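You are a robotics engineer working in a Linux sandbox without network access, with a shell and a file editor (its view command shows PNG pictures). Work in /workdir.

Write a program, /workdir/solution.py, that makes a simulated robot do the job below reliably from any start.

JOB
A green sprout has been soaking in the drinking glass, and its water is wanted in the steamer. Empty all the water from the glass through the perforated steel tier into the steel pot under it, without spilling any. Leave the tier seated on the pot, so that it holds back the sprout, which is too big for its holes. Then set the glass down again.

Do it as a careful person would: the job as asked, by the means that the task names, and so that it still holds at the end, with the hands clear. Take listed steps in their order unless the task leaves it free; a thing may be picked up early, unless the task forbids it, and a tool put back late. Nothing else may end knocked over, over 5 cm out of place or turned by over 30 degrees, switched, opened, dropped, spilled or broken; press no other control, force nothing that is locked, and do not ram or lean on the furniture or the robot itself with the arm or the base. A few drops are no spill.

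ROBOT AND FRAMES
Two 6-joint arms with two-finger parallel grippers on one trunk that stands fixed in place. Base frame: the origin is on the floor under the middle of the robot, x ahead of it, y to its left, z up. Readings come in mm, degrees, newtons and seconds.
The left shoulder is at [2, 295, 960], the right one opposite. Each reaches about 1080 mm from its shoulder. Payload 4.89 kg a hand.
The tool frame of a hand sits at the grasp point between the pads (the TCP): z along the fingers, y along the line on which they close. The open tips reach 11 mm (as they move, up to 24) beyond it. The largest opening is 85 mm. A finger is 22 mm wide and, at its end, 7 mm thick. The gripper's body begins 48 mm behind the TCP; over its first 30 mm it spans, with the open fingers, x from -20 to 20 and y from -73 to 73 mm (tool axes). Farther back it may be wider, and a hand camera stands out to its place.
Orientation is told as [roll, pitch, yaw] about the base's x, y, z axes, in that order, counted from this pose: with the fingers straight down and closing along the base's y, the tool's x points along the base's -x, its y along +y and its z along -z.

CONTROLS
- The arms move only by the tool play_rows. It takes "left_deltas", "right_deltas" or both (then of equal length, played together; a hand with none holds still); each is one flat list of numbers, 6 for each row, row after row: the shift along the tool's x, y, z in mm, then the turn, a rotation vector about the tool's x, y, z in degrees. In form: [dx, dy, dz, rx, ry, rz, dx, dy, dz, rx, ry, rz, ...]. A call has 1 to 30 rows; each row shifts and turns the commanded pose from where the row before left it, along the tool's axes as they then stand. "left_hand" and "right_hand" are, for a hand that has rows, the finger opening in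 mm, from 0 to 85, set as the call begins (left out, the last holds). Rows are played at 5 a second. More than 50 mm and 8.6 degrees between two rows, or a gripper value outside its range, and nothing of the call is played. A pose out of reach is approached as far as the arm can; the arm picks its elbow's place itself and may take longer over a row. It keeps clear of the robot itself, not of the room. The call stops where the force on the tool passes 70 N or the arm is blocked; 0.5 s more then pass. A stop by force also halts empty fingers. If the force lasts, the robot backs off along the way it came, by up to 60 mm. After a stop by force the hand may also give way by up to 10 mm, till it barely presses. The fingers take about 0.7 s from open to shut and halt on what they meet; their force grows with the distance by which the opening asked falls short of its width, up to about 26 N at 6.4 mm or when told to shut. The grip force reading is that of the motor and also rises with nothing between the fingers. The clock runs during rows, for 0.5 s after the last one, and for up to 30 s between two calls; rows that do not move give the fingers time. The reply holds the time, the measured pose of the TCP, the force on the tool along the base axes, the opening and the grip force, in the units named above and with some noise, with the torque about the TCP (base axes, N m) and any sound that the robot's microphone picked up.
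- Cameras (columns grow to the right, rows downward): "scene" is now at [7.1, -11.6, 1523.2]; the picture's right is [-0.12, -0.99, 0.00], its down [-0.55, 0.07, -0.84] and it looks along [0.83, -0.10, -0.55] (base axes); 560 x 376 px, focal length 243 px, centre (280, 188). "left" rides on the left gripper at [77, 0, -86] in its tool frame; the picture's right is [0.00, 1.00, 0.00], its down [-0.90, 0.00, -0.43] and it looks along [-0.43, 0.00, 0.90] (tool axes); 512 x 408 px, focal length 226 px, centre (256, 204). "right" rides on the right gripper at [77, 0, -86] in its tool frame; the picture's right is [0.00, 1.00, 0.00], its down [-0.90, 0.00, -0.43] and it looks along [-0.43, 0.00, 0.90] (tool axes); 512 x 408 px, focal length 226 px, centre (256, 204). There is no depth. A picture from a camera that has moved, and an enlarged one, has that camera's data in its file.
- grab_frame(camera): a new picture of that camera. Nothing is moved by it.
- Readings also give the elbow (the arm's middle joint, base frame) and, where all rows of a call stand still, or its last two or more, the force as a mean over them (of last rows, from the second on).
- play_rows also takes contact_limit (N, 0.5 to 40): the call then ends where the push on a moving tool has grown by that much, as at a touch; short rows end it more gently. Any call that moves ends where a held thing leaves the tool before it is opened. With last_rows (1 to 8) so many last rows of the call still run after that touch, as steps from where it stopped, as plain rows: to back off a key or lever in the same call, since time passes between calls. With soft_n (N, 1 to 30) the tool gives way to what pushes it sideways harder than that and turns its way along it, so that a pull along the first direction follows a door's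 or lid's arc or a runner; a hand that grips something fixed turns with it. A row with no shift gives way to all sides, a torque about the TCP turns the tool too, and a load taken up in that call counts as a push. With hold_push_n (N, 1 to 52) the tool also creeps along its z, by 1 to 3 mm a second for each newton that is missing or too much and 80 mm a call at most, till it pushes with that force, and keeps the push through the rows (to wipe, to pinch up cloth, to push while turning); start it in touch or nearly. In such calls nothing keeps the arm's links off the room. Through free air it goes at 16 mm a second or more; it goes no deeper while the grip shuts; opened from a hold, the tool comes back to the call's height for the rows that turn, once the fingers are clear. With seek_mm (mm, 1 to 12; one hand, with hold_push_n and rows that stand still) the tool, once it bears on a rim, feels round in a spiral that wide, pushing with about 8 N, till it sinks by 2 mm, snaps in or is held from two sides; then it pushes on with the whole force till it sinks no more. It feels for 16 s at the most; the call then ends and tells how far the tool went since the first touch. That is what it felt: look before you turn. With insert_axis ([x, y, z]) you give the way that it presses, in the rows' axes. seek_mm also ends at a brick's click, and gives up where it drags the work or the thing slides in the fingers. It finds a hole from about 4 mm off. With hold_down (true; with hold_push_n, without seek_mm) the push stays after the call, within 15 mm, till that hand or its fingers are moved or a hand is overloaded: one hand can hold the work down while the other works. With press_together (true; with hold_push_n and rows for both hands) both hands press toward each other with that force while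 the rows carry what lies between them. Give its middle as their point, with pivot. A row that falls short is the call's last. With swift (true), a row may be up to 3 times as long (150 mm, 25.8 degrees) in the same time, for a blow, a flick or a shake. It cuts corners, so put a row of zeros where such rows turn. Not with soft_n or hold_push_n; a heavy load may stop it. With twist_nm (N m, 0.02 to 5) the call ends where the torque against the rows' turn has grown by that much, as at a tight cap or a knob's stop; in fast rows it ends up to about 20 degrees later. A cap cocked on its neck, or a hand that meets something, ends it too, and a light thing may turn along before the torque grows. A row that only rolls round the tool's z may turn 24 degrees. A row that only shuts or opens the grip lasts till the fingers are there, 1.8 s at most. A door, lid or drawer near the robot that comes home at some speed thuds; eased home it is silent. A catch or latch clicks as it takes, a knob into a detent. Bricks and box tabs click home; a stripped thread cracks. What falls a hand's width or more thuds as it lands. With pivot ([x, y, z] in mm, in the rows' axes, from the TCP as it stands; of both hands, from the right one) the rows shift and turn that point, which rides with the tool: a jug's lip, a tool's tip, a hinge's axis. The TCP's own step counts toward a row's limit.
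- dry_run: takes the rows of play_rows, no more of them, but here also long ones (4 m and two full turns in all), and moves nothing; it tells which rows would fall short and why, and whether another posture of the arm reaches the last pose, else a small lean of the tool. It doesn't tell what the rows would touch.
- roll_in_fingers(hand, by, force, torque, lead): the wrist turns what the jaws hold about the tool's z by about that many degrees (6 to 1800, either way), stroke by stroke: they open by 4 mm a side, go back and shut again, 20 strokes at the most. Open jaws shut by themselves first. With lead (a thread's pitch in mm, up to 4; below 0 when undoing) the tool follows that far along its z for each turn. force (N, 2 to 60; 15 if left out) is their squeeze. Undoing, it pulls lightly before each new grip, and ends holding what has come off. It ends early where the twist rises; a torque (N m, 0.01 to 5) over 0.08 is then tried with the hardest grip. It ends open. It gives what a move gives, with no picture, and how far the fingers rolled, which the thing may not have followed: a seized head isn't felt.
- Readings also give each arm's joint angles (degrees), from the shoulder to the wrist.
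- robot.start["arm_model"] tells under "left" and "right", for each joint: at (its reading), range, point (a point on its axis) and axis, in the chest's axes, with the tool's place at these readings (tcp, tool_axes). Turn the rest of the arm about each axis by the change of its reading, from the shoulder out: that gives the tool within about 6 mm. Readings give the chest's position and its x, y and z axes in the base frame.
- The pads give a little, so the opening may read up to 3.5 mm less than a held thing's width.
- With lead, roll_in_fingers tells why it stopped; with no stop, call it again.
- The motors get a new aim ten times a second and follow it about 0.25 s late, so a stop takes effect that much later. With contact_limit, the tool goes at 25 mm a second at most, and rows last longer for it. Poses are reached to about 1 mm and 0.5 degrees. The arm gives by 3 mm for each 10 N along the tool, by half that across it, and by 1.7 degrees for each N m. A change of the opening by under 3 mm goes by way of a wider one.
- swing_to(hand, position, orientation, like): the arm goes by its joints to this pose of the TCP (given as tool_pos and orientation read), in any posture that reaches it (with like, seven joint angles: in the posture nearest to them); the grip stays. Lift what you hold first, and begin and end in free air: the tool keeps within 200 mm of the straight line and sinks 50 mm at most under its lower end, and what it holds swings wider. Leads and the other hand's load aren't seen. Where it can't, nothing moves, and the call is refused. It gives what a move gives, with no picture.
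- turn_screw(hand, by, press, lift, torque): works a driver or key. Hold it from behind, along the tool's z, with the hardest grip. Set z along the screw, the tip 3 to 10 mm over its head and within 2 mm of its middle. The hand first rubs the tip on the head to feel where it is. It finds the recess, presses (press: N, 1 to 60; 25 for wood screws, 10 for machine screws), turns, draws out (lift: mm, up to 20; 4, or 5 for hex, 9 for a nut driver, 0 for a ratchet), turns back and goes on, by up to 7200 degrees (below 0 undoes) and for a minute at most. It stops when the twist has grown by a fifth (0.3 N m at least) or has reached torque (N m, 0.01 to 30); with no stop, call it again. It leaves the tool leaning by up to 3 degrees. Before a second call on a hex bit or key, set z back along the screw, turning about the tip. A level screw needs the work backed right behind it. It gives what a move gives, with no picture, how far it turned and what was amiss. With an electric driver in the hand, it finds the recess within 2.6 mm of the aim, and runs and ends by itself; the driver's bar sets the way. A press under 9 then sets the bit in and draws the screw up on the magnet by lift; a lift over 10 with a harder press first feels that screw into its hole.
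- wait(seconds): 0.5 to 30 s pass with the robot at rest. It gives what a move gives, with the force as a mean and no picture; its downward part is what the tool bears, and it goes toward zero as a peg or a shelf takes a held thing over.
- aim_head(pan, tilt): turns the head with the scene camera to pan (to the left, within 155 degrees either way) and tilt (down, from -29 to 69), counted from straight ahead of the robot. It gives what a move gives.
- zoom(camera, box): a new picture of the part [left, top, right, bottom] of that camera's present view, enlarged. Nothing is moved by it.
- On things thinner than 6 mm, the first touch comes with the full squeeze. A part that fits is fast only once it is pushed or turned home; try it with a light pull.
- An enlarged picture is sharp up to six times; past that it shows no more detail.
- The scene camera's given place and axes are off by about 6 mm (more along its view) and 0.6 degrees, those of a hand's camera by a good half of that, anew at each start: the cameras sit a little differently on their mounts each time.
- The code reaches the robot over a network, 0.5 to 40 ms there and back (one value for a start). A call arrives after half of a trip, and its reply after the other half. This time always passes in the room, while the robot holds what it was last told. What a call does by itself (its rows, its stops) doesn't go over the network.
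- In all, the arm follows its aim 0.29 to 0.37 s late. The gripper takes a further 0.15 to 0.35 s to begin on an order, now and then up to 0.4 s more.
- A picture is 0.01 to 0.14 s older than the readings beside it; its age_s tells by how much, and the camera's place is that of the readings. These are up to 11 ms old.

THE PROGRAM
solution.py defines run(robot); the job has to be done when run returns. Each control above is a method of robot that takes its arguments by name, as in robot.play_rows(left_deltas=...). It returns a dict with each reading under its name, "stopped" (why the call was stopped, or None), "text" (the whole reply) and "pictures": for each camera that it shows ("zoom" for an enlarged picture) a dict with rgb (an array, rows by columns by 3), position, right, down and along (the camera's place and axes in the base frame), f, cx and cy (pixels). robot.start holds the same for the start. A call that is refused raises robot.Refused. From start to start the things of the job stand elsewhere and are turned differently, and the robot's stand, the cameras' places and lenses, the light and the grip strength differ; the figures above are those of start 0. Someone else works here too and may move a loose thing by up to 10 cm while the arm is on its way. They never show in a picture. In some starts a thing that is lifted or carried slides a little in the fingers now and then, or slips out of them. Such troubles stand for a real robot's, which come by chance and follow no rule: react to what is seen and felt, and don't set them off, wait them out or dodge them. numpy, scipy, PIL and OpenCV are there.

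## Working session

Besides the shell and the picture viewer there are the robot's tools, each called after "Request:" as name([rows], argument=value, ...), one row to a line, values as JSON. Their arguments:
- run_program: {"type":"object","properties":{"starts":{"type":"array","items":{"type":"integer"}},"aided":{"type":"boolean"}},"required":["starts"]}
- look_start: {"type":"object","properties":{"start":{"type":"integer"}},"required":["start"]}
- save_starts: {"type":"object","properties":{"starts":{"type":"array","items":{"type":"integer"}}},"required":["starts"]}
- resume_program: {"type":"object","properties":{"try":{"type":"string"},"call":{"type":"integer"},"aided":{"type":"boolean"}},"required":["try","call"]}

Start 0 reads:
clock: 0.0
left_tool_pos: [364.9, 132.8, 1304.3]
left_orientation: [0.0, 0.0, 0.0]
left_force: [-0.1, -0.6, -0.7]
left_wrist_torque: [0.01, -0.03, -0.01]
left_opening: 85.3
left_grasp_force: 0.1
left_joint angles: [24.7, -7.9, 0.0, 72.9, 65.0, 90.0, 24.7]
left_elbow: [0.9, 440.1, 1379.0]
right_tool_pos: [328.1, -207.2, 1306.6]
right_orientation: [0.0, 0.0, 0.0]
right_force: [0.1, -1.1, -0.2]
right_wrist_torque: [0.01, 0.02, -0.04]
right_opening: 85.3
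right_grasp_force: 0.0
right_joint angles: [15.4, -18.0, 0.0, 79.9, 62.0, 90.0, 15.4]
right_elbow: [-66.9, -444.8, 1362.9]
chest position: [-0.0, -0.0, 960.0]
chest axes: [[1.0, 0.0002, 0.0], [-0.0002, 1.0, 0.0], [0.0, 0.0, 1.0]]
head pan, tilt: [-7.2, 33.3]
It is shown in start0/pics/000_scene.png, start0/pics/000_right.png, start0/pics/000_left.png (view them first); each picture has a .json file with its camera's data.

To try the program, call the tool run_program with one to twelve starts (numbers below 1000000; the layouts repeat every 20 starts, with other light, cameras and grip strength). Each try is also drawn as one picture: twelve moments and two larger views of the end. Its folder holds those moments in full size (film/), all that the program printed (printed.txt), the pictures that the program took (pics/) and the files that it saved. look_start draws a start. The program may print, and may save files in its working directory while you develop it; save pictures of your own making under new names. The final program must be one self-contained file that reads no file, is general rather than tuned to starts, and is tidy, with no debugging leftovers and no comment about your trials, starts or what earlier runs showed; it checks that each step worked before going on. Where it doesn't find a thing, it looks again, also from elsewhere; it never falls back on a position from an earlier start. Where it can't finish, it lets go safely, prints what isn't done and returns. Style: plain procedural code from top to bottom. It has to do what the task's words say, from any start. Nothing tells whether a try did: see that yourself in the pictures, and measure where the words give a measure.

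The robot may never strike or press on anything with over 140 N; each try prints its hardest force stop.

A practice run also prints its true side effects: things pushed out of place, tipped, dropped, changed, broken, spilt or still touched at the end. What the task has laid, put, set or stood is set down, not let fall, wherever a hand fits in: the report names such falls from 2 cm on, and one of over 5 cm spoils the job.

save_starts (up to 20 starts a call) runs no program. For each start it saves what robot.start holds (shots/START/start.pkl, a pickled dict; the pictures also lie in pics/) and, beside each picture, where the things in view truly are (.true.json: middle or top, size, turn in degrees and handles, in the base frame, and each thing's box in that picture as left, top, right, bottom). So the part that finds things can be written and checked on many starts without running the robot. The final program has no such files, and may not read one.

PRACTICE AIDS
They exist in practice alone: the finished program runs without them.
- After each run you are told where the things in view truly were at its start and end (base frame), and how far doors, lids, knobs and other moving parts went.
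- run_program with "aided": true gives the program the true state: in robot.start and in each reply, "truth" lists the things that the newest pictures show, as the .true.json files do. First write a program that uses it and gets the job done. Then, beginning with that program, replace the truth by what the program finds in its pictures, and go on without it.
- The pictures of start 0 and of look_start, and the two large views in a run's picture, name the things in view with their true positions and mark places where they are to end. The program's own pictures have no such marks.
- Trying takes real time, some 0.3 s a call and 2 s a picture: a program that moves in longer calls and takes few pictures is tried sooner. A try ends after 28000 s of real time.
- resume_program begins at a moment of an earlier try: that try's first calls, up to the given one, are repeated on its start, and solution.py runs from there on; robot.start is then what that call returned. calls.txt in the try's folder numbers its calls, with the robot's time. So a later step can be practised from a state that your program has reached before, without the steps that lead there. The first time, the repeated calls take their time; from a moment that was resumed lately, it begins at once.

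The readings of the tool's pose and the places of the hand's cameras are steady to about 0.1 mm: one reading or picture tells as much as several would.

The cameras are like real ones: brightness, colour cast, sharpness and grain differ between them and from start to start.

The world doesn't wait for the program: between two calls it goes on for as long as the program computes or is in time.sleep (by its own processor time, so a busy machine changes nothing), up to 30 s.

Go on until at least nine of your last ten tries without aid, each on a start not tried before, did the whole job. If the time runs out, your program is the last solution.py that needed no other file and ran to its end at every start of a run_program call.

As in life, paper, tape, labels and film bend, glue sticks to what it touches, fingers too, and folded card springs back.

```bash
cd /workdir; ls -laR . | head -50; cat start0/pics/*.json; nproc; python3 -c "import cv2, scipy, numpy; print(cv2.__version__, scipy.__version__, numpy.__version__)"
```

```text
.:
total 16
drwxr-xr-x  4 agent agent 4096 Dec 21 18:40 .
drwxr-xr-x 22 root  root  4096 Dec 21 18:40 ..
drwxr-xr-x  2 agent agent 4096 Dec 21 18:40 pics
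drwxr-xr-x  3 agent agent 4096 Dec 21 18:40 start0

./pics:
total 8
drwxr-xr-x 2 agent agent 4096 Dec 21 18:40 .
drwxr-xr-x 4 agent agent 4096 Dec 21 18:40 ..

./start0:
total 12
drwxr-xr-x 3 agent agent 4096 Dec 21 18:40 .
drwxr-xr-x 4 agent agent 4096 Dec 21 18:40 ..
drwxr-xr-x 2 agent agent 4096 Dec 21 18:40 pics

./start0/pics:
total 952
drwxr-xr-x 2 agent agent   4096 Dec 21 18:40 .
drwxr-xr-x 3 agent agent   4096 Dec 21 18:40 ..
-rw-r--r-- 1 agent agent    188 Jan  1  1970 000_left.json
-rw-r--r-- 1 agent agent 310443 Jan  1  1970 000_left.png
-rw-r--r-- 1 agent agent    195 Jan  1  1970 000_right.json
-rw-r--r-- 1 agent agent 330517 Jan  1  1970 000_right.png
-rw-r--r-- 1 agent agent    194 Jan  1  1970 000_scene.json
-rw-r--r-- 1 agent agent 307686 Jan  1  1970 000_scene.png
{"position": [289.1, 133.5, 1389.9], "right": [0.001, 1.0, 0.0007], "down": [0.9028, -0.0012, 0.43], "along": [0.43, 0.0002, -0.9028], "f": 226.5, "cx": 256.0, "cy": 204.0, "age_s": 0.039}{"position": [251.1, -206.2, 1393.2], "right": [0.0011, 1.0, 0.0004], "down": [0.9028, -0.0011, 0.4302], "along": [0.4302, -0.0001, -0.9028], "f": 226.5, "cx": 256.0, "cy": 204.0, "age_s": 0.044}{"position": [7.1, -11.6, 1523.2], "right": [-0.1245, -0.9922, 0.0], "down": [-0.5455, 0.0684, -0.8353], "along": [0.8288, -0.104, -0.5497], "f": 243.0, "cx": 280.0, "cy": 188.0, "age_s": 0.039}2
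4.12.0 1.16.1 2.3.5
```

View /workdir/start0/pics/000_scene.png

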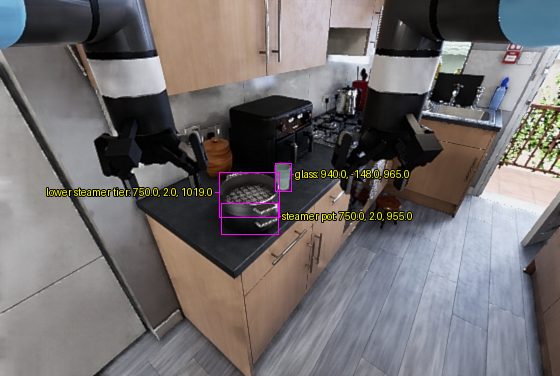

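View /workdir/start0/pics/000_right.png

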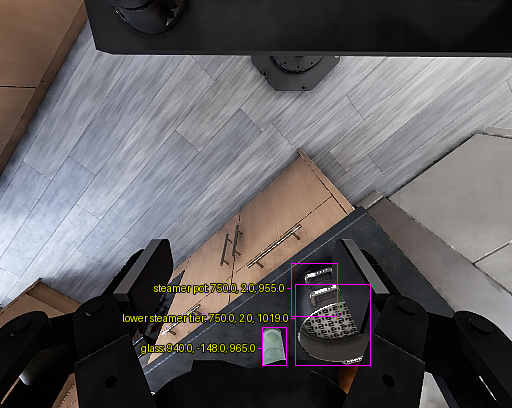

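View /workdir/start0/pics/000_left.png

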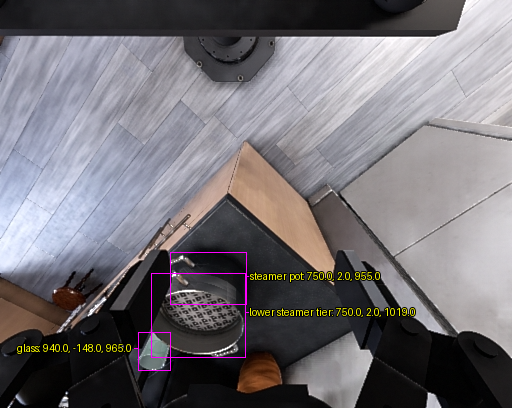

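Request:
save_starts(starts=[0,1,2,3,4,5,6,7,8,9,10,11,12,13,14,15,16,17,18,19])

```text
shots/0: start.pkl, pics/000_scene.true.json, pics/000_right.true.json, pics/000_left.true.json
shots/1: start.pkl, pics/000_scene.true.json, pics/000_right.true.json, pics/000_left.true.json
shots/2: start.pkl, pics/000_scene.true.json, pics/000_right.true.json, pics/000_left.true.json
shots/3: start.pkl, pics/000_scene.true.json, pics/000_right.true.json, pics/000_left.true.json
shots/4: start.pkl, pics/000_scene.true.json, pics/000_right.true.json, pics/000_left.true.json
shots/5: start.pkl, pics/000_scene.true.json, pics/000_right.true.json, pics/000_left.true.json
shots/6: start.pkl, pics/000_scene.true.json, pics/000_right.true.json, pics/000_left.true.json
shots/7: start.pkl, pics/000_scene.true.json, pics/000_right.true.json, pics/000_left.true.json
shots/8: start.pkl, pics/000_scene.true.json, pics/000_right.true.json, pics/000_left.true.json
shots/9: start.pkl, pics/000_scene.true.json, pics/000_right.true.json, pics/000_left.true.json
shots/10: start.pkl, pics/000_scene.true.json, pics/000_right.true.json, pics/000_left.true.json
shots/11: start.pkl, pics/000_scene.true.json, pics/000_right.true.json, pics/000_left.true.json
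shots/12: start.pkl, pics/000_scene.true.json, pics/000_right.true.json, pics/000_left.true.json
shots/13: start.pkl, pics/000_scene.true.json, pics/000_right.true.json, pics/000_left.true.json
shots/14: start.pkl, pics/000_scene.true.json, pics/000_right.true.json, pics/000_left.true.json
shots/15: start.pkl, pics/000_scene.true.json, pics/000_right.true.json, pics/000_left.true.json
shots/16: start.pkl, pics/000_scene.true.json, pics/000_right.true.json, pics/000_left.true.json
shots/17: start.pkl, pics/000_scene.true.json, pics/000_right.true.json, pics/000_left.true.json
shots/18: start.pkl, pics/000_scene.true.json, pics/000_right.true.json, pics/000_left.true.json
shots/19: start.pkl, pics/000_scene.true.json, pics/000_right.true.json, pics/000_left.true.json
```

```bash
cd /workdir; ls shots/0 shots/0/pics; cat shots/0/pics/000_scene.true.json; echo; python3 -c "
import pickle
s=pickle.load(open('shots/0/start.pkl','rb'))
for k,v in s.items():
    if k=='pictures':
        for c,p in v.items(): print(c,{a:(b if a!='rgb' else b.shape) for a,b in p.items()})
    else: print(k,repr(v))
"
python3 -c "
import json
for i in range(20):
    t=json.load(open(f'shots/{i}/pics/000_scene.true.json'))
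    print(i,t)
"
```

```text
shots/0:
pics
start.pkl

shots/0/pics:
000_left.json
000_left.png
000_left.true.json
000_right.json
000_right.png
000_right.true.json
000_scene.json
000_scene.png
000_scene.true.json
{"time_s": 0.0, "things": [{"name": "glass", "centre": [940.0, -148.0, 965.0], "size": [70.0, 67.0, 110.0], "yaw": -135.0, "tilt": 0, "foot_top_z": [910.0, 1020.0], "box": [275, 163, 291, 191]}, {"name": "steamer pot", "centre": [750.0, 2.0, 955.0], "size": [287.0, 200.0, 90.0], "yaw": -155.0, "tilt": 0, "foot_top_z": [910.0, 1000.0], "box": [221, 203, 278, 234]}, {"name": "lower steamer tier", "centre": [750.0, 2.0, 1019.0], "size": [287.0, 205.0, 56.0], "yaw": -155.0, "tilt": 0, "foot_top_z": [991.0, 1047.0], "box": [219, 172, 279, 217]}]}
stopped None
text 'clock: 0.0\nleft_tool_pos: [364.9, 132.8, 1304.3]\nleft_orientation: [0.0, 0.0, 0.0]\nleft_force: [-0.1, -0.6, -0.7]\nleft_wrist_torque: [0.01, -0.03, -0.01]\nleft_opening: 85.3\nleft_grasp_force: 0.1\nleft_joint angles: [24.7, -7.9, 0.0, 72.9, 65.0, 90.0, 24.7]\nleft_elbow: [0.9, 440.1, 1379.0]\nright_tool_pos: [328.1, -207.2, 1306.6]\nright_orientation: [0.0, 0.0, 0.0]\nright_force: [0.1, -1.1, -0.2]\nright_wrist_torque: [0.01, 0.02, -0.04]\nright_opening: 85.3\nright_grasp_force: 0.0\nright_joint angles: [15.4, -18.0, 0.0, 79.9, 62.0, 90.0, 15.4]\nright_elbow: [-66.9, -444.8, 1362.9]\nchest position: [-0.0, -0.0, 960.0]\nchest axes: [[1.0, 0.0002, 0.0], [-0.0002, 1.0, 0.0], [0.0, 0.0, 1.0]]\nhead pan, tilt: [-7.2, 33.3]'
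clock 0.0
left_tool_pos [364.9, 132.8, 1304.3]
left_orientation [0.0, 0.0, 0.0]
left_force [-0.1, -0.6, -0.7]
left_wrist_torque [0.01, -0.03, -0.01]
left_opening 85.3
left_grasp_force 0.1
left_joint angles [24.7, -7.9, 0.0, 72.9, 65.0, 90.0, 24.7]
left_elbow [0.9, 440.1, 1379.0]
right_tool_pos [328.1, -207.2, 1306.6]
right_orientation [0.0, 0.0, 0.0]
right_force [0.1, -1.1, -0.2]
right_wrist_torque [0.01, 0.02, -0.04]
right_opening 85.3
right_grasp_force 0.0
right_joint angles [15.4, -18.0, 0.0, 79.9, 62.0, 90.0, 15.4]
right_elbow [-66.9, -444.8, 1362.9]
chest position [-0.0, -0.0, 960.0]
chest axes [[1.0, 0.0002, 0.0], [-0.0002, 1.0, 0.0], [0.0, 0.0, 1.0]]
head pan, tilt [-7.2, 33.3]
scene {'position': array([   7.1,  -11.6, 1523.2]), 'right': array([-0.1245, -0.9922,  0.    ]), 'down': array([-0.5455,  0.0684, -0.8353]), 'along': array([ 0.8288, -0.104 , -0.5497]), 'f': 243.0, 'cx': 280.0, 'cy': 188.0, 'age_s': 0.039, 'rgb': (376, 560, 3)}
right {'position': array([ 251.1, -206.2, 1393.2]), 'right': array([1.1e-03, 1.0e+00, 4.0e-04]), 'down': array([ 0.9028, -0.0011,  0.4302]), 'along': array([ 4.302e-01, -1.000e-04, -9.028e-01]), 'f': 226.5, 'cx': 256.0, 'cy': 204.0, 'age_s': 0.044, 'rgb': (408, 512, 3)}
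left {'position': array([ 289.1,  133.5, 1389.9]), 'right': array([1.e-03, 1.e+00, 7.e-04]), 'down': array([ 0.9028, -0.0012,  0.43  ]), 'along': array([ 4.300e-01,  2.000e-04, -9.028e-01]), 'f': 226.5, 'cx': 256.0, 'cy': 204.0, 'age_s': 0.039, 'rgb': (408, 512, 3)}
arm_model {'left': {'at': [24.65, -7.92, 0.0, 72.95, 65.02, 90.0, 24.66], 'range': [[-170.0, 170.0], [-95.0, 112.0], [0.0, 0.0], [2.0, 164.0], [-66.0, 273.0], [-170.0, 170.0], [-175.0, 175.0]], 'point': [[60.0, 420.0, 0.0], [2.4, 294.6, 0.0], [2.4, 294.6, 0.0], [3.8, 438.1, 420.9], [326.8, 289.8, 586.5], [273.8, 174.4, 586.5], [364.7, 132.7, 486.5]], 'axis': [[0.0, 0.0, -1.0], [0.4171, 0.9088, 0.0], [0.0, 0.0, 0.0], [0.4171, 0.9088, 0.0], [-0.4171, -0.9088, 0.0], [0.9088, -0.4171, 0.0], [0.0, 0.0001, 1.0]], 'slides': [False, False, False, False, False, False, False], 'tcp': [364.7, 132.7, 344.4], 'tool_axes': [[-1.0, -0.0002, 0.0], [-0.0002, 1.0, -0.0001], [0.0, -0.0001, -1.0]]}, 'right': {'at': [15.39, -17.95, 0.0, 79.9, 61.95, 90.0, 15.38], 'range': [[-170.0, 170.0], [-95.0, 112.0], [0.0, 0.0], [2.0, 164.0], [-66.0, 273.0], [-170.0, 170.0], [-175.0, 175.0]], 'point': [[60.0, -420.0, 0.0], [23.4, -287.0, 0.0], [23.4, -287.0, 0.0], [-68.2, -448.0, 404.3], [265.4, -356.2, 588.7], [231.7, -233.8, 588.7], [328.1, -207.2, 488.7]], 'axis': [[0.0, 0.0, 1.0], [-0.2654, 0.9641, 0.0], [0.0, 0.0, 0.0], [-0.2654, 0.9641, 0.0], [0.2654, -0.9641, 0.0], [-0.9641, -0.2654, -0.0001], [0.0001, 0.0001, -1.0]], 'slides': [False, False, False, False, False, False, False], 'tcp': [328.1, -207.2, 346.6], 'tool_axes': [[-1.0, -0.0002, -0.0001], [-0.0002, 1.0, 0.0001], [0.0001, 0.0001, -1.0]]}}
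0 {'time_s': 0.0, 'things': [{'name': 'glass', 'centre': [940.0, -148.0, 965.0], 'size': [70.0, 67.0, 110.0], 'yaw': -135.0, 'tilt': 0, 'foot_top_z': [910.0, 1020.0], 'box': [275, 163, 291, 191]}, {'name': 'steamer pot', 'centre': [750.0, 2.0, 955.0], 'size': [287.0, 200.0, 90.0], 'yaw': -155.0, 'tilt': 0, 'foot_top_z': [910.0, 1000.0], 'box': [221, 203, 278, 234]}, {'name': 'lower steamer tier', 'centre': [750.0, 2.0, 1019.0], 'size': [287.0, 205.0, 56.0], 'yaw': -155.0, 'tilt': 0, 'foot_top_z': [991.0, 1047.0], 'box': [219, 172, 279, 217]}]}
1 {'time_s': 0.0, 'things': [{'name': 'glass', 'centre': [905.0, -113.0, 965.0], 'size': [70.0, 67.0, 110.0], 'yaw': -135.0, 'tilt': 0, 'foot_top_z': [910.0, 1020.0], 'box': [300, 171, 315, 198]}, {'name': 'steamer pot', 'centre': [762.0, 115.0, 955.0], 'size': [287.0, 200.0, 90.0], 'yaw': -8.0, 'tilt': 0, 'foot_top_z': [910.0, 1000.0], 'box': [229, 200, 280, 229]}, {'name': 'lower steamer tier', 'centre': [762.0, 115.0, 1019.0], 'size': [287.0, 205.0, 56.0], 'yaw': -8.0, 'tilt': 0, 'foot_top_z': [991.0, 1047.0], 'box': [227, 172, 280, 213]}]}
2 {'time_s': 0.0, 'things': [{'name': 'glass', 'centre': [940.0, -148.0, 965.0], 'size': [70.0, 67.0, 110.0], 'yaw': -135.0, 'tilt': 0, 'foot_top_z': [910.0, 1020.0], 'box': [335, 97, 356, 130]}, {'name': 'steamer pot', 'centre': [657.0, 46.0, 955.0], 'size': [287.0, 200.0, 90.0], 'yaw': 143.0, 'tilt': 0, 'foot_top_z': [910.0, 1000.0], 'box': [253, 153, 323, 187]}, {'name': 'lower steamer tier', 'centre': [657.0, 46.0, 1019.0], 'size': [287.0, 205.0, 56.0], 'yaw': 143.0, 'tilt': 0, 'foot_top_z': [991.0, 1047.0], 'box': [252, 117, 326, 169]}]}
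3 {'time_s': 0.0, 'things': [{'name': 'glass', 'centre': [940.0, -148.0, 965.0], 'size': [70.0, 67.0, 110.0], 'yaw': -135.0, 'tilt': 0, 'foot_top_z': [910.0, 1020.0], 'box': [337, 116, 358, 149]}, {'name': 'steamer pot', 'centre': [703.0, 62.0, 955.0], 'size': [287.0, 200.0, 90.0], 'yaw': 72.0, 'tilt': 0, 'foot_top_z': [910.0, 1000.0], 'box': [243, 150, 330, 201]}, {'name': 'lower steamer tier', 'centre': [703.0, 62.0, 1019.0], 'size': [287.0, 205.0, 56.0], 'yaw': 72.0, 'tilt': 0, 'foot_top_z': [991.0, 1047.0], 'box': [241, 129, 332, 182]}]}
4 {'time_s': 0.0, 'things': [{'name': 'glass', 'centre': [905.0, -113.0, 965.0], 'size': [70.0, 67.0, 110.0], 'yaw': -135.0, 'tilt': 0, 'foot_top_z': [910.0, 1020.0], 'box': [353, 155, 372, 187]}, {'name': 'steamer pot', 'centre': [737.0, 11.0, 955.0], 'size': [287.0, 200.0, 90.0], 'yaw': -50.0, 'tilt': 0, 'foot_top_z': [910.0, 1000.0], 'box': [288, 181, 362, 222]}, {'name': 'lower steamer tier', 'centre': [737.0, 11.0, 1019.0], 'size': [287.0, 205.0, 56.0], 'yaw': -50.0, 'tilt': 0, 'foot_top_z': [991.0, 1047.0], 'box': [289, 158, 365, 204]}]}
5 {'time_s': 0.0, 'things': [{'name': 'glass', 'centre': [870.0, -78.0, 965.0], 'size': [70.0, 67.0, 110.0], 'yaw': -135.0, 'tilt': 0, 'foot_top_z': [910.0, 1020.0], 'box': [321, 113, 340, 144]}, {'name': 'steamer pot', 'centre': [577.0, 167.0, 955.0], 'size': [287.0, 200.0, 90.0], 'yaw': 46.0, 'tilt': 0, 'foot_top_z': [910.0, 1000.0], 'box': [230, 171, 292, 200]}, {'name': 'lower steamer tier', 'centre': [577.0, 167.0, 1019.0], 'size': [287.0, 205.0, 56.0], 'yaw': 46.0, 'tilt': 0, 'foot_top_z': [991.0, 1047.0], 'box': [226, 133, 293, 184]}]}
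6 {'time_s': 0.0, 'things': [{'name': 'glass', 'centre': [905.0, -113.0, 965.0], 'size': [70.0, 67.0, 110.0], 'yaw': -135.0, 'tilt': 0, 'foot_top_z': [910.0, 1020.0], 'box': [339, 180, 356, 207]}, {'name': 'steamer pot', 'centre': [701.0, 81.0, 955.0], 'size': [287.0, 200.0, 90.0], 'yaw': -127.0, 'tilt': 0, 'foot_top_z': [910.0, 1000.0], 'box': [273, 199, 332, 241]}, {'name': 'lower steamer tier', 'centre': [701.0, 81.0, 1019.0], 'size': [287.0, 205.0, 56.0], 'yaw': -127.0, 'tilt': 0, 'foot_top_z': [991.0, 1047.0], 'box': [273, 185, 334, 226]}]}
7 {'time_s': 0.0, 'things': [{'name': 'glass', 'centre': [905.0, -42.0, 965.0], 'size': [70.0, 67.0, 110.0], 'yaw': -135.0, 'tilt': 0, 'foot_top_z': [910.0, 1020.0], 'box': [269, 185, 283, 210]}, {'name': 'steamer pot', 'centre': [757.0, 102.0, 955.0], 'size': [287.0, 200.0, 90.0], 'yaw': 59.0, 'tilt': 0, 'foot_top_z': [910.0, 1000.0], 'box': [214, 208, 276, 242]}, {'name': 'lower steamer tier', 'centre': [757.0, 102.0, 1019.0], 'size': [287.0, 205.0, 56.0], 'yaw': 59.0, 'tilt': 0, 'foot_top_z': [991.0, 1047.0], 'box': [213, 189, 275, 227]}]}
8 {'time_s': 0.0, 'things': [{'name': 'glass', 'centre': [940.0, -78.0, 965.0], 'size': [70.0, 67.0, 110.0], 'yaw': -135.0, 'tilt': 0, 'foot_top_z': [910.0, 1020.0], 'box': [287, 108, 303, 137]}, {'name': 'steamer pot', 'centre': [785.0, 81.0, 955.0], 'size': [287.0, 200.0, 90.0], 'yaw': -146.0, 'tilt': 0, 'foot_top_z': [910.0, 1000.0], 'box': [232, 138, 284, 168]}, {'name': 'lower steamer tier', 'centre': [785.0, 81.0, 1019.0], 'size': [287.0, 205.0, 56.0], 'yaw': -146.0, 'tilt': 0, 'foot_top_z': [991.0, 1047.0], 'box': [229, 111, 284, 151]}]}
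9 {'time_s': 0.0, 'things': [{'name': 'glass', 'centre': [940.0, -148.0, 965.0], 'size': [70.0, 67.0, 110.0], 'yaw': -135.0, 'tilt': 0, 'foot_top_z': [910.0, 1020.0], 'box': [364, 177, 385, 207]}, {'name': 'steamer pot', 'centre': [716.0, 42.0, 955.0], 'size': [287.0, 200.0, 90.0], 'yaw': 9.0, 'tilt': 0, 'foot_top_z': [910.0, 1000.0], 'box': [293, 213, 354, 249]}, {'name': 'lower steamer tier', 'centre': [716.0, 42.0, 1019.0], 'size': [287.0, 205.0, 56.0], 'yaw': 9.0, 'tilt': 0, 'foot_top_z': [991.0, 1047.0], 'box': [293, 182, 357, 231]}]}
10 {'time_s': 0.0, 'things': [{'name': 'glass', 'centre': [905.0, -113.0, 965.0], 'size': [70.0, 67.0, 110.0], 'yaw': -135.0, 'tilt': 0, 'foot_top_z': [910.0, 1020.0], 'box': [277, 163, 292, 189]}, {'name': 'steamer pot', 'centre': [716.0, 97.0, 955.0], 'size': [287.0, 200.0, 90.0], 'yaw': -133.0, 'tilt': 0, 'foot_top_z': [910.0, 1000.0], 'box': [211, 199, 269, 229]}, {'name': 'lower steamer tier', 'centre': [716.0, 97.0, 1019.0], 'size': [287.0, 205.0, 56.0], 'yaw': -133.0, 'tilt': 0, 'foot_top_z': [991.0, 1047.0], 'box': [208, 172, 269, 214]}]}
11 {'time_s': 0.0, 'things': [{'name': 'glass', 'centre': [905.0, -184.0, 965.0], 'size': [70.0, 67.0, 110.0], 'yaw': -135.0, 'tilt': 0, 'foot_top_z': [910.0, 1020.0], 'box': [290, 115, 307, 146]}, {'name': 'steamer pot', 'centre': [641.0, 74.0, 955.0], 'size': [287.0, 200.0, 90.0], 'yaw': -141.0, 'tilt': 0, 'foot_top_z': [910.0, 1000.0], 'box': [200, 174, 268, 208]}, {'name': 'lower steamer tier', 'centre': [641.0, 74.0, 1019.0], 'size': [287.0, 205.0, 56.0], 'yaw': -141.0, 'tilt': 0, 'foot_top_z': [991.0, 1047.0], 'box': [195, 137, 268, 190]}]}
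12 {'time_s': 0.0, 'things': [{'name': 'glass', 'centre': [905.0, -184.0, 965.0], 'size': [70.0, 67.0, 110.0], 'yaw': -135.0, 'tilt': 0, 'foot_top_z': [910.0, 1020.0], 'box': [281, 156, 297, 184]}, {'name': 'steamer pot', 'centre': [705.0, 21.0, 955.0], 'size': [287.0, 200.0, 90.0], 'yaw': 104.0, 'tilt': 0, 'foot_top_z': [910.0, 1000.0], 'box': [204, 186, 281, 231]}, {'name': 'lower steamer tier', 'centre': [705.0, 21.0, 1019.0], 'size': [287.0, 205.0, 56.0], 'yaw': 104.0, 'tilt': 0, 'foot_top_z': [991.0, 1047.0], 'box': [201, 168, 281, 214]}]}
13 {'time_s': 0.0, 'things': [{'name': 'glass', 'centre': [940.0, -148.0, 965.0], 'size': [70.0, 67.0, 110.0], 'yaw': -135.0, 'tilt': 0, 'foot_top_z': [910.0, 1020.0], 'box': [315, 170, 331, 198]}, {'name': 'steamer pot', 'centre': [716.0, 75.0, 955.0], 'size': [287.0, 200.0, 90.0], 'yaw': 20.0, 'tilt': 0, 'foot_top_z': [910.0, 1000.0], 'box': [242, 211, 297, 240]}, {'name': 'lower steamer tier', 'centre': [716.0, 75.0, 1019.0], 'size': [287.0, 205.0, 56.0], 'yaw': 20.0, 'tilt': 0, 'foot_top_z': [991.0, 1047.0], 'box': [240, 179, 298, 224]}]}
14 {'time_s': 0.0, 'things': [{'name': 'glass', 'centre': [870.0, -78.0, 965.0], 'size': [70.0, 67.0, 110.0], 'yaw': -135.0, 'tilt': 0, 'foot_top_z': [910.0, 1020.0], 'box': [371, 140, 395, 171]}, {'name': 'steamer pot', 'centre': [711.0, 105.0, 955.0], 'size': [287.0, 200.0, 90.0], 'yaw': 35.0, 'tilt': 0, 'foot_top_z': [910.0, 1000.0], 'box': [302, 162, 359, 195]}, {'name': 'lower steamer tier', 'centre': [711.0, 105.0, 1019.0], 'size': [287.0, 205.0, 56.0], 'yaw': 35.0, 'tilt': 0, 'foot_top_z': [991.0, 1047.0], 'box': [303, 134, 363, 179]}]}
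15 {'time_s': 0.0, 'things': [{'name': 'glass', 'centre': [940.0, -148.0, 965.0], 'size': [70.0, 67.0, 110.0], 'yaw': -135.0, 'tilt': 0, 'foot_top_z': [910.0, 1020.0], 'box': [297, 155, 316, 187]}, {'name': 'steamer pot', 'centre': [796.0, 102.0, 955.0], 'size': [287.0, 200.0, 90.0], 'yaw': -17.0, 'tilt': 0, 'foot_top_z': [910.0, 1000.0], 'box': [210, 189, 271, 224]}, {'name': 'lower steamer tier', 'centre': [796.0, 102.0, 1019.0], 'size': [287.0, 205.0, 56.0], 'yaw': -17.0, 'tilt': 0, 'foot_top_z': [991.0, 1047.0], 'box': [206, 158, 270, 205]}]}
16 {'time_s': 0.0, 'things': [{'name': 'glass', 'centre': [905.0, -113.0, 965.0], 'size': [70.0, 67.0, 110.0], 'yaw': -135.0, 'tilt': 0, 'foot_top_z': [910.0, 1020.0], 'box': [372, 164, 397, 200]}, {'name': 'steamer pot', 'centre': [689.0, 60.0, 955.0], 'size': [287.0, 200.0, 90.0], 'yaw': -148.0, 'tilt': 0, 'foot_top_z': [910.0, 1000.0], 'box': [292, 205, 362, 247]}, {'name': 'lower steamer tier', 'centre': [689.0, 60.0, 1019.0], 'size': [287.0, 205.0, 56.0], 'yaw': -148.0, 'tilt': 0, 'foot_top_z': [991.0, 1047.0], 'box': [292, 168, 366, 227]}]}
17 {'time_s': 0.0, 'things': [{'name': 'glass', 'centre': [870.0, -78.0, 965.0], 'size': [70.0, 67.0, 110.0], 'yaw': -135.0, 'tilt': 0, 'foot_top_z': [910.0, 1020.0], 'box': [290, 191, 305, 218]}, {'name': 'steamer pot', 'centre': [741.0, 118.0, 955.0], 'size': [287.0, 200.0, 90.0], 'yaw': -160.0, 'tilt': 0, 'foot_top_z': [910.0, 1000.0], 'box': [226, 220, 277, 249]}, {'name': 'lower steamer tier', 'centre': [741.0, 118.0, 1019.0], 'size': [287.0, 205.0, 56.0], 'yaw': -160.0, 'tilt': 0, 'foot_top_z': [991.0, 1047.0], 'box': [224, 191, 278, 233]}]}
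18 {'time_s': 0.0, 'things': [{'name': 'glass', 'centre': [940.0, -78.0, 965.0], 'size': [70.0, 67.0, 110.0], 'yaw': -135.0, 'tilt': 0, 'foot_top_z': [910.0, 1020.0], 'box': [356, 170, 378, 202]}, {'name': 'steamer pot', 'centre': [654.0, 131.0, 955.0], 'size': [287.0, 200.0, 90.0], 'yaw': -41.0, 'tilt': 0, 'foot_top_z': [910.0, 1000.0], 'box': [254, 210, 337, 262]}, {'name': 'lower steamer tier', 'centre': [654.0, 131.0, 1019.0], 'size': [287.0, 205.0, 56.0], 'yaw': -41.0, 'tilt': 0, 'foot_top_z': [991.0, 1047.0], 'box': [253, 186, 339, 242]}]}
19 {'time_s': 0.0, 'things': [{'name': 'glass', 'centre': [905.0, -113.0, 965.0], 'size': [70.0, 67.0, 110.0], 'yaw': -135.0, 'tilt': 0, 'foot_top_z': [910.0, 1020.0], 'box': [298, 156, 314, 183]}, {'name': 'steamer pot', 'centre': [754.0, 32.0, 955.0], 'size': [287.0, 200.0, 90.0], 'yaw': 35.0, 'tilt': 0, 'foot_top_z': [910.0, 1000.0], 'box': [248, 187, 300, 214]}, {'name': 'lower steamer tier', 'centre': [754.0, 32.0, 1019.0], 'size': [287.0, 205.0, 56.0], 'yaw': 35.0, 'tilt': 0, 'foot_top_z': [991.0, 1047.0], 'box': [247, 159, 301, 198]}]}
```

```bash
cd /workdir; mkdir -p dev; cat > dev/mont.py <<'E'
import pickle,json,numpy as np,cv2
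ims=[]
for i in range(20):
    s=pickle.load(open(f'shots/{i}/start.pkl','rb'))
    p=s['pictures']['scene']
    print(i,s['head pan, tilt'],p['position'],p['f'],s['left_tool_pos'],s['right_tool_pos'],s['left_orientation'],s['right_orientation'],s['chest position'], s['pictures']['right']['f'])
    ims.append(p['rgb'][:,:,::-1])
cv2.imwrite('dev/m0.png',np.vstack([np.hstack(ims[r*3:r*3+3]) for r in range(3)]))
cv2.imwrite('dev/m1.png',np.vstack([np.hstack(ims[9+r*3:9+r*3+3]) for r in range(3)]))
E
python3 dev/mont.py
```

```text
0 [-7.2, 33.3] [   7.1  -11.6 1523.2] 243.0 [364.9, 132.8, 1304.3] [328.1, -207.2, 1306.6] [0.0, 0.0, 0.0] [0.0, 0.0, 0.0] [-0.0, -0.0, 960.0] 226.5
1 [0.4, 31.9] [8.6000e+00 7.0000e-01 1.5256e+03] 225.0 [368.0, 123.7, 1251.0] [341.4, -184.5, 1322.6] [0.0, 0.0, 0.0] [0.0, 0.0, 0.0] [-0.1, -0.1, 960.0] 226.5
2 [6.6, 46.1] [  -2.1    9.7 1503.3] 256.1 [360.1, 144.2, 1271.1] [357.4, -151.2, 1328.8] [0.0, 0.0, 0.0] [0.1, 0.0, 0.0] [0.1, 0.2, 960.1] 226.5
3 [6.2, 42.2] [1.3000e+00 9.5000e+00 1.5092e+03] 278.9 [372.9, 107.1, 1321.7] [433.6, -192.5, 1251.2] [0.0, 0.0, 0.0] [0.1, 0.0, 0.0] [0.1, -0.1, 960.0] 226.5
4 [12.6, 36.7] [   3.6   20.  1517.8] 249.5 [378.6, 85.2, 1311.1] [359.3, -146.0, 1275.9] [0.0, 0.0, 0.0] [0.1, 0.0, 0.0] [0.0, 0.1, 959.8] 226.5
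5 [7.8, 47.1] [  -3.2   11.4 1501.9] 227.9 [370.1, 117.1, 1251.0] [367.5, -124.8, 1276.4] [0.0, 0.0, 0.0] [0.1, 0.0, 0.0] [0.2, -0.0, 960.1] 226.5
6 [11.6, 31.2] [   7.    19.1 1526.8] 215.4 [356.3, 153.3, 1335.9] [441.8, -172.9, 1251.1] [0.0, -0.1, 0.0] [0.0, -0.1, 0.0] [-0.0, 0.2, 959.9] 226.5
7 [-3.8, 29.2] [   9.6   -6.3 1530.1] 214.3 [363.7, 135.4, 1284.2] [358.2, -149.9, 1287.1] [0.0, 0.0, 0.0] [0.1, 0.0, 0.0] [-0.0, 0.0, 959.9] 226.5
8 [-0.9, 45.6] [-1.100e+00 -1.400e+00  1.504e+03] 225.6 [447.1, 158.2, 1250.9] [426.0, -208.8, 1251.3] [0.0, 0.0, 0.0] [0.0, 0.0, 0.0] [-0.0, -0.1, 960.0] 226.5
9 [14.3, 32.2] [   5.5   23.4 1525.2] 246.5 [441.2, 173.9, 1250.9] [433.1, -193.7, 1251.0] [0.0, 0.0, 0.0] [0.1, 0.0, 0.0] [0.0, -0.1, 959.9] 226.5
10 [-5.3, 34.4] [   6.8   -8.7 1521.4] 216.5 [355.9, 154.7, 1321.6] [359.5, -146.1, 1304.8] [0.0, 0.0, 0.0] [0.1, 0.0, 0.0] [-0.1, -0.1, 960.0] 226.5
11 [-6.3, 43.1] [ 5.0000e-01 -9.5000e+00  1.5077e+03] 249.1 [446.1, 160.9, 1251.1] [351.1, -165.2, 1314.6] [0.0, 0.0, 0.0] [0.0, 0.0, 0.0] [-0.0, -0.2, 960.1] 226.5
12 [-9.0, 34.9] [   5.8  -14.5 1520.7] 241.6 [379.7, 80.0, 1319.3] [317.1, -223.5, 1329.4] [0.0, 0.0, 0.0] [0.0, 0.0, 0.0] [-0.0, 0.0, 959.9] 226.5
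13 [2.4, 32.2] [   8.3    4.  1525. ] 234.3 [371.1, 115.1, 1276.6] [437.6, -183.5, 1250.9] [0.0, -0.1, 0.0] [0.0, -0.1, 0.0] [-0.2, 0.0, 960.1] 226.5
14 [20.9, 42.4] [  -4.1   31.3 1508.9] 223.6 [439.2, 179.0, 1251.0] [432.4, -194.7, 1251.0] [0.0, 0.0, 0.0] [0.1, 0.0, 0.0] [-0.1, 0.0, 960.0] 226.5
15 [-3.0, 34.2] [   7.2   -4.9 1521.7] 271.6 [365.5, 129.5, 1304.4] [433.0, -193.4, 1251.1] [0.0, 0.0, 0.0] [0.1, 0.0, 0.0] [0.1, 0.2, 960.2] 226.5
16 [14.2, 34.9] [   4.1   22.8 1520.7] 284.9 [354.9, 156.9, 1308.2] [346.0, -175.8, 1324.3] [0.0, 0.0, 0.0] [0.0, 0.0, 0.0] [0.1, -0.1, 959.9] 226.5
17 [-0.3, 28.5] [ 1.0200e+01 -5.0000e-01  1.5312e+03] 221.9 [370.1, 116.5, 1278.6] [419.8, -221.0, 1251.1] [0.0, 0.0, 0.0] [0.0, 0.0, 0.0] [0.1, -0.0, 959.8] 226.5
18 [14.3, 32.6] [   5.3   23.3 1524.5] 273.1 [352.8, 161.6, 1329.8] [425.1, -210.5, 1271.3] [0.0, 0.0, 0.0] [0.1, 0.0, 0.0] [0.1, 0.1, 959.9] 226.5
19 [0.6, 35.8] [6.3000e+00 9.0000e-01 1.5192e+03] 218.9 [376.3, 93.8, 1251.1] [358.6, -147.9, 1278.3] [0.0, -0.1, 0.0] [0.1, 0.0, 0.0] [-0.2, 0.1, 960.0] 226.5
```

View /workdir/dev/m0.png

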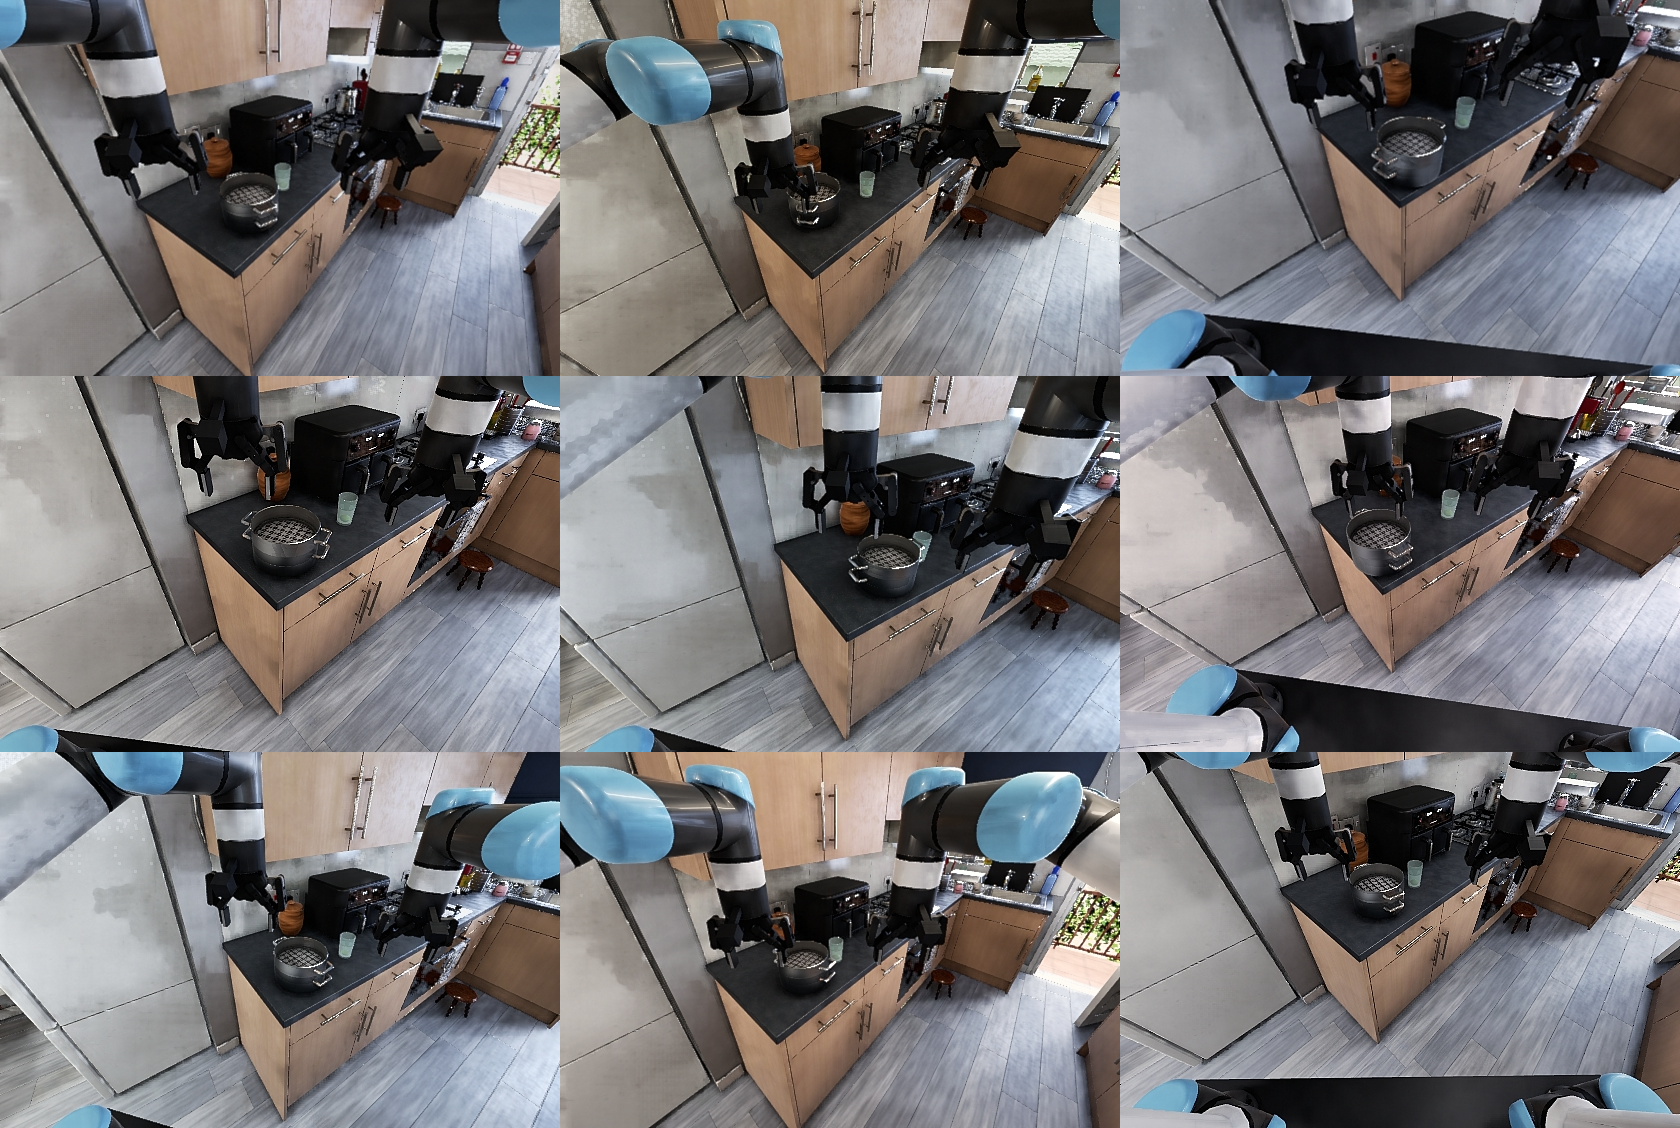

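```bash
cd /workdir; cat > dev/kin.py <<'E'
import numpy as np, pickle
from scipy.spatial.transform import Rotation as Rot
from scipy.optimize import least_squares
S=pickle.load(open('/workdir/shots/0/start.pkl','rb'))
R0=np.diag([-1.,1,-1])
def ori2R(o): return Rot.from_euler('xyz',o,degrees=True).as_matrix()@R0
def R2ori(R): return Rot.from_matrix(R@R0.T).as_euler('xyz',degrees=True)
def fk(hand,q,S=S):
    m=S['arm_model'][hand]
    R=np.eye(3);t=np.zeros(3);pts=[]
    for a,p,q0,qq in zip(m['axis'],m['point'],m['at'],q):
        a=np.array(a);p=np.array(p)
        pts.append(R@p+t+[0,0,960])
        if np.linalg.norm(a)<.5: continue
        Rj=Rot.from_rotvec(a/np.linalg.norm(a)*np.radians(qq-q0)).as_matrix()
        t=t+R@(p-Rj@p);R=R@Rj
    return R@np.array(m['tcp'])+t+[0,0,960], R@np.array(m['tool_axes']).T, pts
def ik(hand,p,R,q0):
    idx=[0,1,3,4,5,6]
    def f(x):
        q=np.zeros(7);q[idx]=x
        pp,RR,_=fk(hand,q)
        return np.r_[pp-p,200*Rot.from_matrix(RR@R.T).as_rotvec()]
    r=least_squares(f,np.array(q0,float)[idx])
    q=np.zeros(7);q[idx]=r.x
    return q,np.linalg.norm(r.fun)
def side(az,down=0):
    a,d=np.radians([az,down])
    z=np.array([np.cos(a)*np.cos(d),np.sin(a)*np.cos(d),-np.sin(d)])
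    y=np.array([np.sin(a),-np.cos(a),0]);x=np.cross(y,z)
    return np.c_[x,y,z]
if __name__=='__main__':
    np.set_printoptions(precision=0,suppress=True)
    print(side(0),R2ori(side(0,20)))
    for az in (-20,0,20,45):
      for dn in (0,20):
        for p in ([940,-148,965],[780,-30,1120],[600,100,1120],[600,-300,1200]):
            q,e=ik('right',np.array(p),side(az,dn),[15,30,0,80,20,-90,0])
            print(az,dn,p,q,round(e,1),[x for x in fk('right',q)[2][3:6]])
E
python3 dev/kin.py
cat > dev/topdown.py <<'E'
import pickle,numpy as np,cv2,sys
out=[]
for i in (0,3,16,18):
    s=pickle.load(open(f'shots/{i}/start.pkl','rb'))
    p=s['pictures']['scene']
    X,Y=np.meshgrid(np.arange(1400,300,-2.),np.arange(600,-600,-2.),indexing='ij')
    P=np.stack([X,Y,np.full_like(X,910)],-1)-p['position']
    d=P@p['along'];u=p['cx']+p['f']*(P@p['right'])/d;v=p['cy']+p['f']*(P@p['down'])/d
    im=cv2.remap(p['rgb'][:,:,::-1],u.astype('f4')-.5,v.astype('f4')-.5,cv2.INTER_CUBIC)
    im=(255*(im/255.)**.6).astype('u1')
    for x in range(400,1400,100):
        cv2.line(im,(0,(1400-x)//2),(600,(1400-x)//2),(0,255,255),1);cv2.putText(im,str(x),(0,(1400-x)//2),0,.4,(0,0,255))
    for y in range(-500,600,100):
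        cv2.line(im,((600-y)//2,0),((600-y)//2,600),(0,255,255),1);cv2.putText(im,str(y),((600-y)//2,12),0,.4,(0,0,255))
    out.append(im)
cv2.imwrite('dev/top.png',np.vstack([np.hstack(out[:2]),np.hstack(out[2:])]))
E
python3 dev/topdown.py
```

```text
[[ 0.  0.  1.]
 [ 0. -1.  0.]
 [ 1.  0. -0.]] [  0.  70. 180.]
-20 0 [940, -148, 965] [  18.   58.    0.   51.   18. -128.   -0.] 0.0 [array([ 398., -302., 1188.]), array([ 752., -186., 1065.]), array([ 713.,  -65., 1065.])]
-20 0 [780, -30, 1120] [  33.   42.    0.   57.    9. -143.   -0.] 0.0 [array([ 294., -263., 1278.]), array([ 621.,  -54., 1220.]), array([ 553.,   53., 1220.])]
-20 0 [600, 100, 1120] [  51.   41.    0.   58.    9. -161.   -0.] 0.0 [array([ 229., -199., 1281.]), array([ 471.,  103., 1220.]), array([ 372.,  183., 1220.])]
-20 0 [600, -300, 1200] [  12.   -5.    0.  107.   12. -122.   -0.] 0.0 [array([  24., -420., 1384.]), array([ 399., -341., 1300.]), array([ 373., -217., 1300.])]
-20 20 [940, -148, 965] [  17.   67.    0.   22.  -26. -125.   15.] 0.0 [array([ 430., -296., 1128.]), array([ 804., -179., 1139.]), array([ 766.,  -58., 1139.])]
-20 20 [780, -30, 1120] [  32.   54.    0.   25.  -42. -137.   23.] 0.0 [array([ 348., -235., 1212.]), array([ 676.,  -34., 1289.]), array([ 609.,   74., 1289.])]
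-20 20 [600, 100, 1120] [  50.   57.    0.   21.  -59. -152.   43.] 0.0 [array([ 284., -142., 1191.]), array([ 530.,  152., 1271.]), array([ 433.,  234., 1271.])]
-20 20 [600, -300, 1200] [  11.    1.    0.   91.  -21. -119.   11.] 0.0 [array([  63., -412., 1385.]), array([ 448., -340., 1375.]), array([ 425., -215., 1375.])]
0 0 [940, -148, 965] [  12.   50.    0.   65.   25. -102.   -0.] 0.0 [array([ 377., -346., 1233.]), array([ 724., -272., 1065.]), array([ 698., -148., 1065.])]
0 0 [780, -30, 1120] [  27.   32.    0.   73.   15. -117.   -0.] 0.0 [array([ 257., -313., 1322.]), array([ 595., -143., 1220.]), array([ 538.,  -30., 1220.])]
0 0 [600, 100, 1120] [  47.   29.    0.   77.   16. -137.   -0.] 0.0 [array([ 196., -262., 1331.]), array([ 451.,   14., 1220.]), array([ 358.,  100., 1220.])]
0 0 [600, -300, 1200] [ -3. -13.   0. 114.  11. -87.   0.] 0.0 [array([ -33., -409., 1375.]), array([ 352., -427., 1300.]), array([ 358., -300., 1300.])]
0 20 [940, -148, 965] [  12.   54.    0.   46.  -10. -101.    4.] 0.0 [array([ 395., -343., 1211.]), array([ 772., -265., 1142.]), array([ 747., -141., 1142.])]
0 20 [780, -30, 1120] [  26.   38.    0.   53.  -22. -114.    9.] 0.0 [array([ 290., -300., 1297.]), array([ 642., -128., 1295.]), array([ 586.,  -13., 1295.])]
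0 20 [600, 100, 1120] [  46.   35.    0.   57.  -26. -133.   20.] 0.0 [array([ 225., -237., 1306.]), array([ 496.,   46., 1291.]), array([ 405.,  134., 1291.])]
0 20 [600, -300, 1200] [ -3.  -7.   0.  98. -19. -88.  -1.] 0.0 [array([   9., -411., 1382.]), array([ 401., -428., 1377.]), array([ 407., -301., 1377.])]
20 0 [940, -148, 965] [  5.  48.   0.  69.  27. -75.   0.] 0.0 [array([ 375., -386., 1243.]), array([ 723., -357., 1065.]), array([ 712., -231., 1065.])]
20 0 [780, -30, 1120] [ 19.  27.   0.  81.  18. -89.   0.] 0.0 [array([ 239., -352., 1339.]), array([ 593., -233., 1220.]), array([ 552., -113., 1220.])]
20 0 [600, 100, 1120] [  40.   21.    0.   89.   20. -110.   -0.] 0.0 [array([ 173., -316., 1357.]), array([ 454.,  -80., 1220.]), array([ 372.,   17., 1220.])]
20 0 [600, -300, 1200] [-18. -14.   0. 114.  11. -52.   0.] 0.0 [array([ -33., -382., 1373.]), array([ 332., -503., 1300.]), array([ 372., -383., 1300.])]
20 20 [940, -148, 965] [  5.  52.   0.  51.  -8. -76.  -5.] 0.0 [array([ 391., -383., 1224.]), array([ 773., -349., 1141.]), array([ 761., -223., 1141.])]
20 20 [780, -30, 1120] [ 19.  32.   0.  62. -16. -89.  -0.] 0.0 [array([ 268., -342., 1322.]), array([ 639., -217., 1297.]), array([ 599.,  -97., 1297.])]
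20 20 [600, 100, 1120] [  39.   25.    0.   72.  -14. -108.    7.] 0.0 [array([ 194., -300., 1345.]), array([ 495.,  -53., 1296.]), array([ 414.,   45., 1296.])]
20 20 [600, -300, 1200] [-17.  -7.   0.  98. -23. -56. -14.] 0.0 [array([  14., -399., 1382.]), array([ 389., -511., 1374.]), array([ 426., -390., 1374.])]
45 0 [940, -148, 965] [ -3.  53.   0.  59.  22. -42.   0.] 0.0 [array([ 401., -429., 1214.]), array([ 763., -446., 1065.]), array([ 769., -319., 1065.])]
45 0 [780, -30, 1120] [  9.  28.   0.  79.  17. -54.   0.] 0.0 [array([ 257., -383., 1335.]), array([ 628., -327., 1220.]), array([ 609., -201., 1220.])]
45 0 [600, 100, 1120] [ 28.  17.   0.  95.  22. -73.   0.] 0.0 [array([ 168., -355., 1366.]), array([ 489., -183., 1220.]), array([ 429.,  -71., 1220.])]
45 0 [600, -300, 1200] [-29.  -5.   0. 107.  12. -16.   0.] 0.0 [array([  32., -397., 1384.]), array([ 367., -582., 1300.]), array([ 429., -471., 1300.])]
45 20 [940, -148, 965] [ -2.  61.   0.  34. -24. -47. -20.] 0.0 [array([ 431., -425., 1167.]), array([ 822., -437., 1136.]), array([ 826., -310., 1136.])]
45 20 [780, -30, 1120] [  9.  34.   0.  58. -21. -57. -14.] 0.0 [array([ 294., -374., 1312.]), array([ 680., -309., 1294.]), array([ 659., -184., 1294.])]
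45 20 [600, 100, 1120] [ 29.  21.   0.  78. -12. -75.  -6.] 0.0 [array([ 191., -341., 1357.]), array([ 531., -155., 1296.]), array([ 470.,  -44., 1296.])]
45 20 [600, -300, 1200] [-27.   6.   0.  89. -44. -27. -46.] 0.0 [array([ 101., -433., 1383.]), array([ 450., -608., 1348.]), array([ 507., -495., 1348.])]
```

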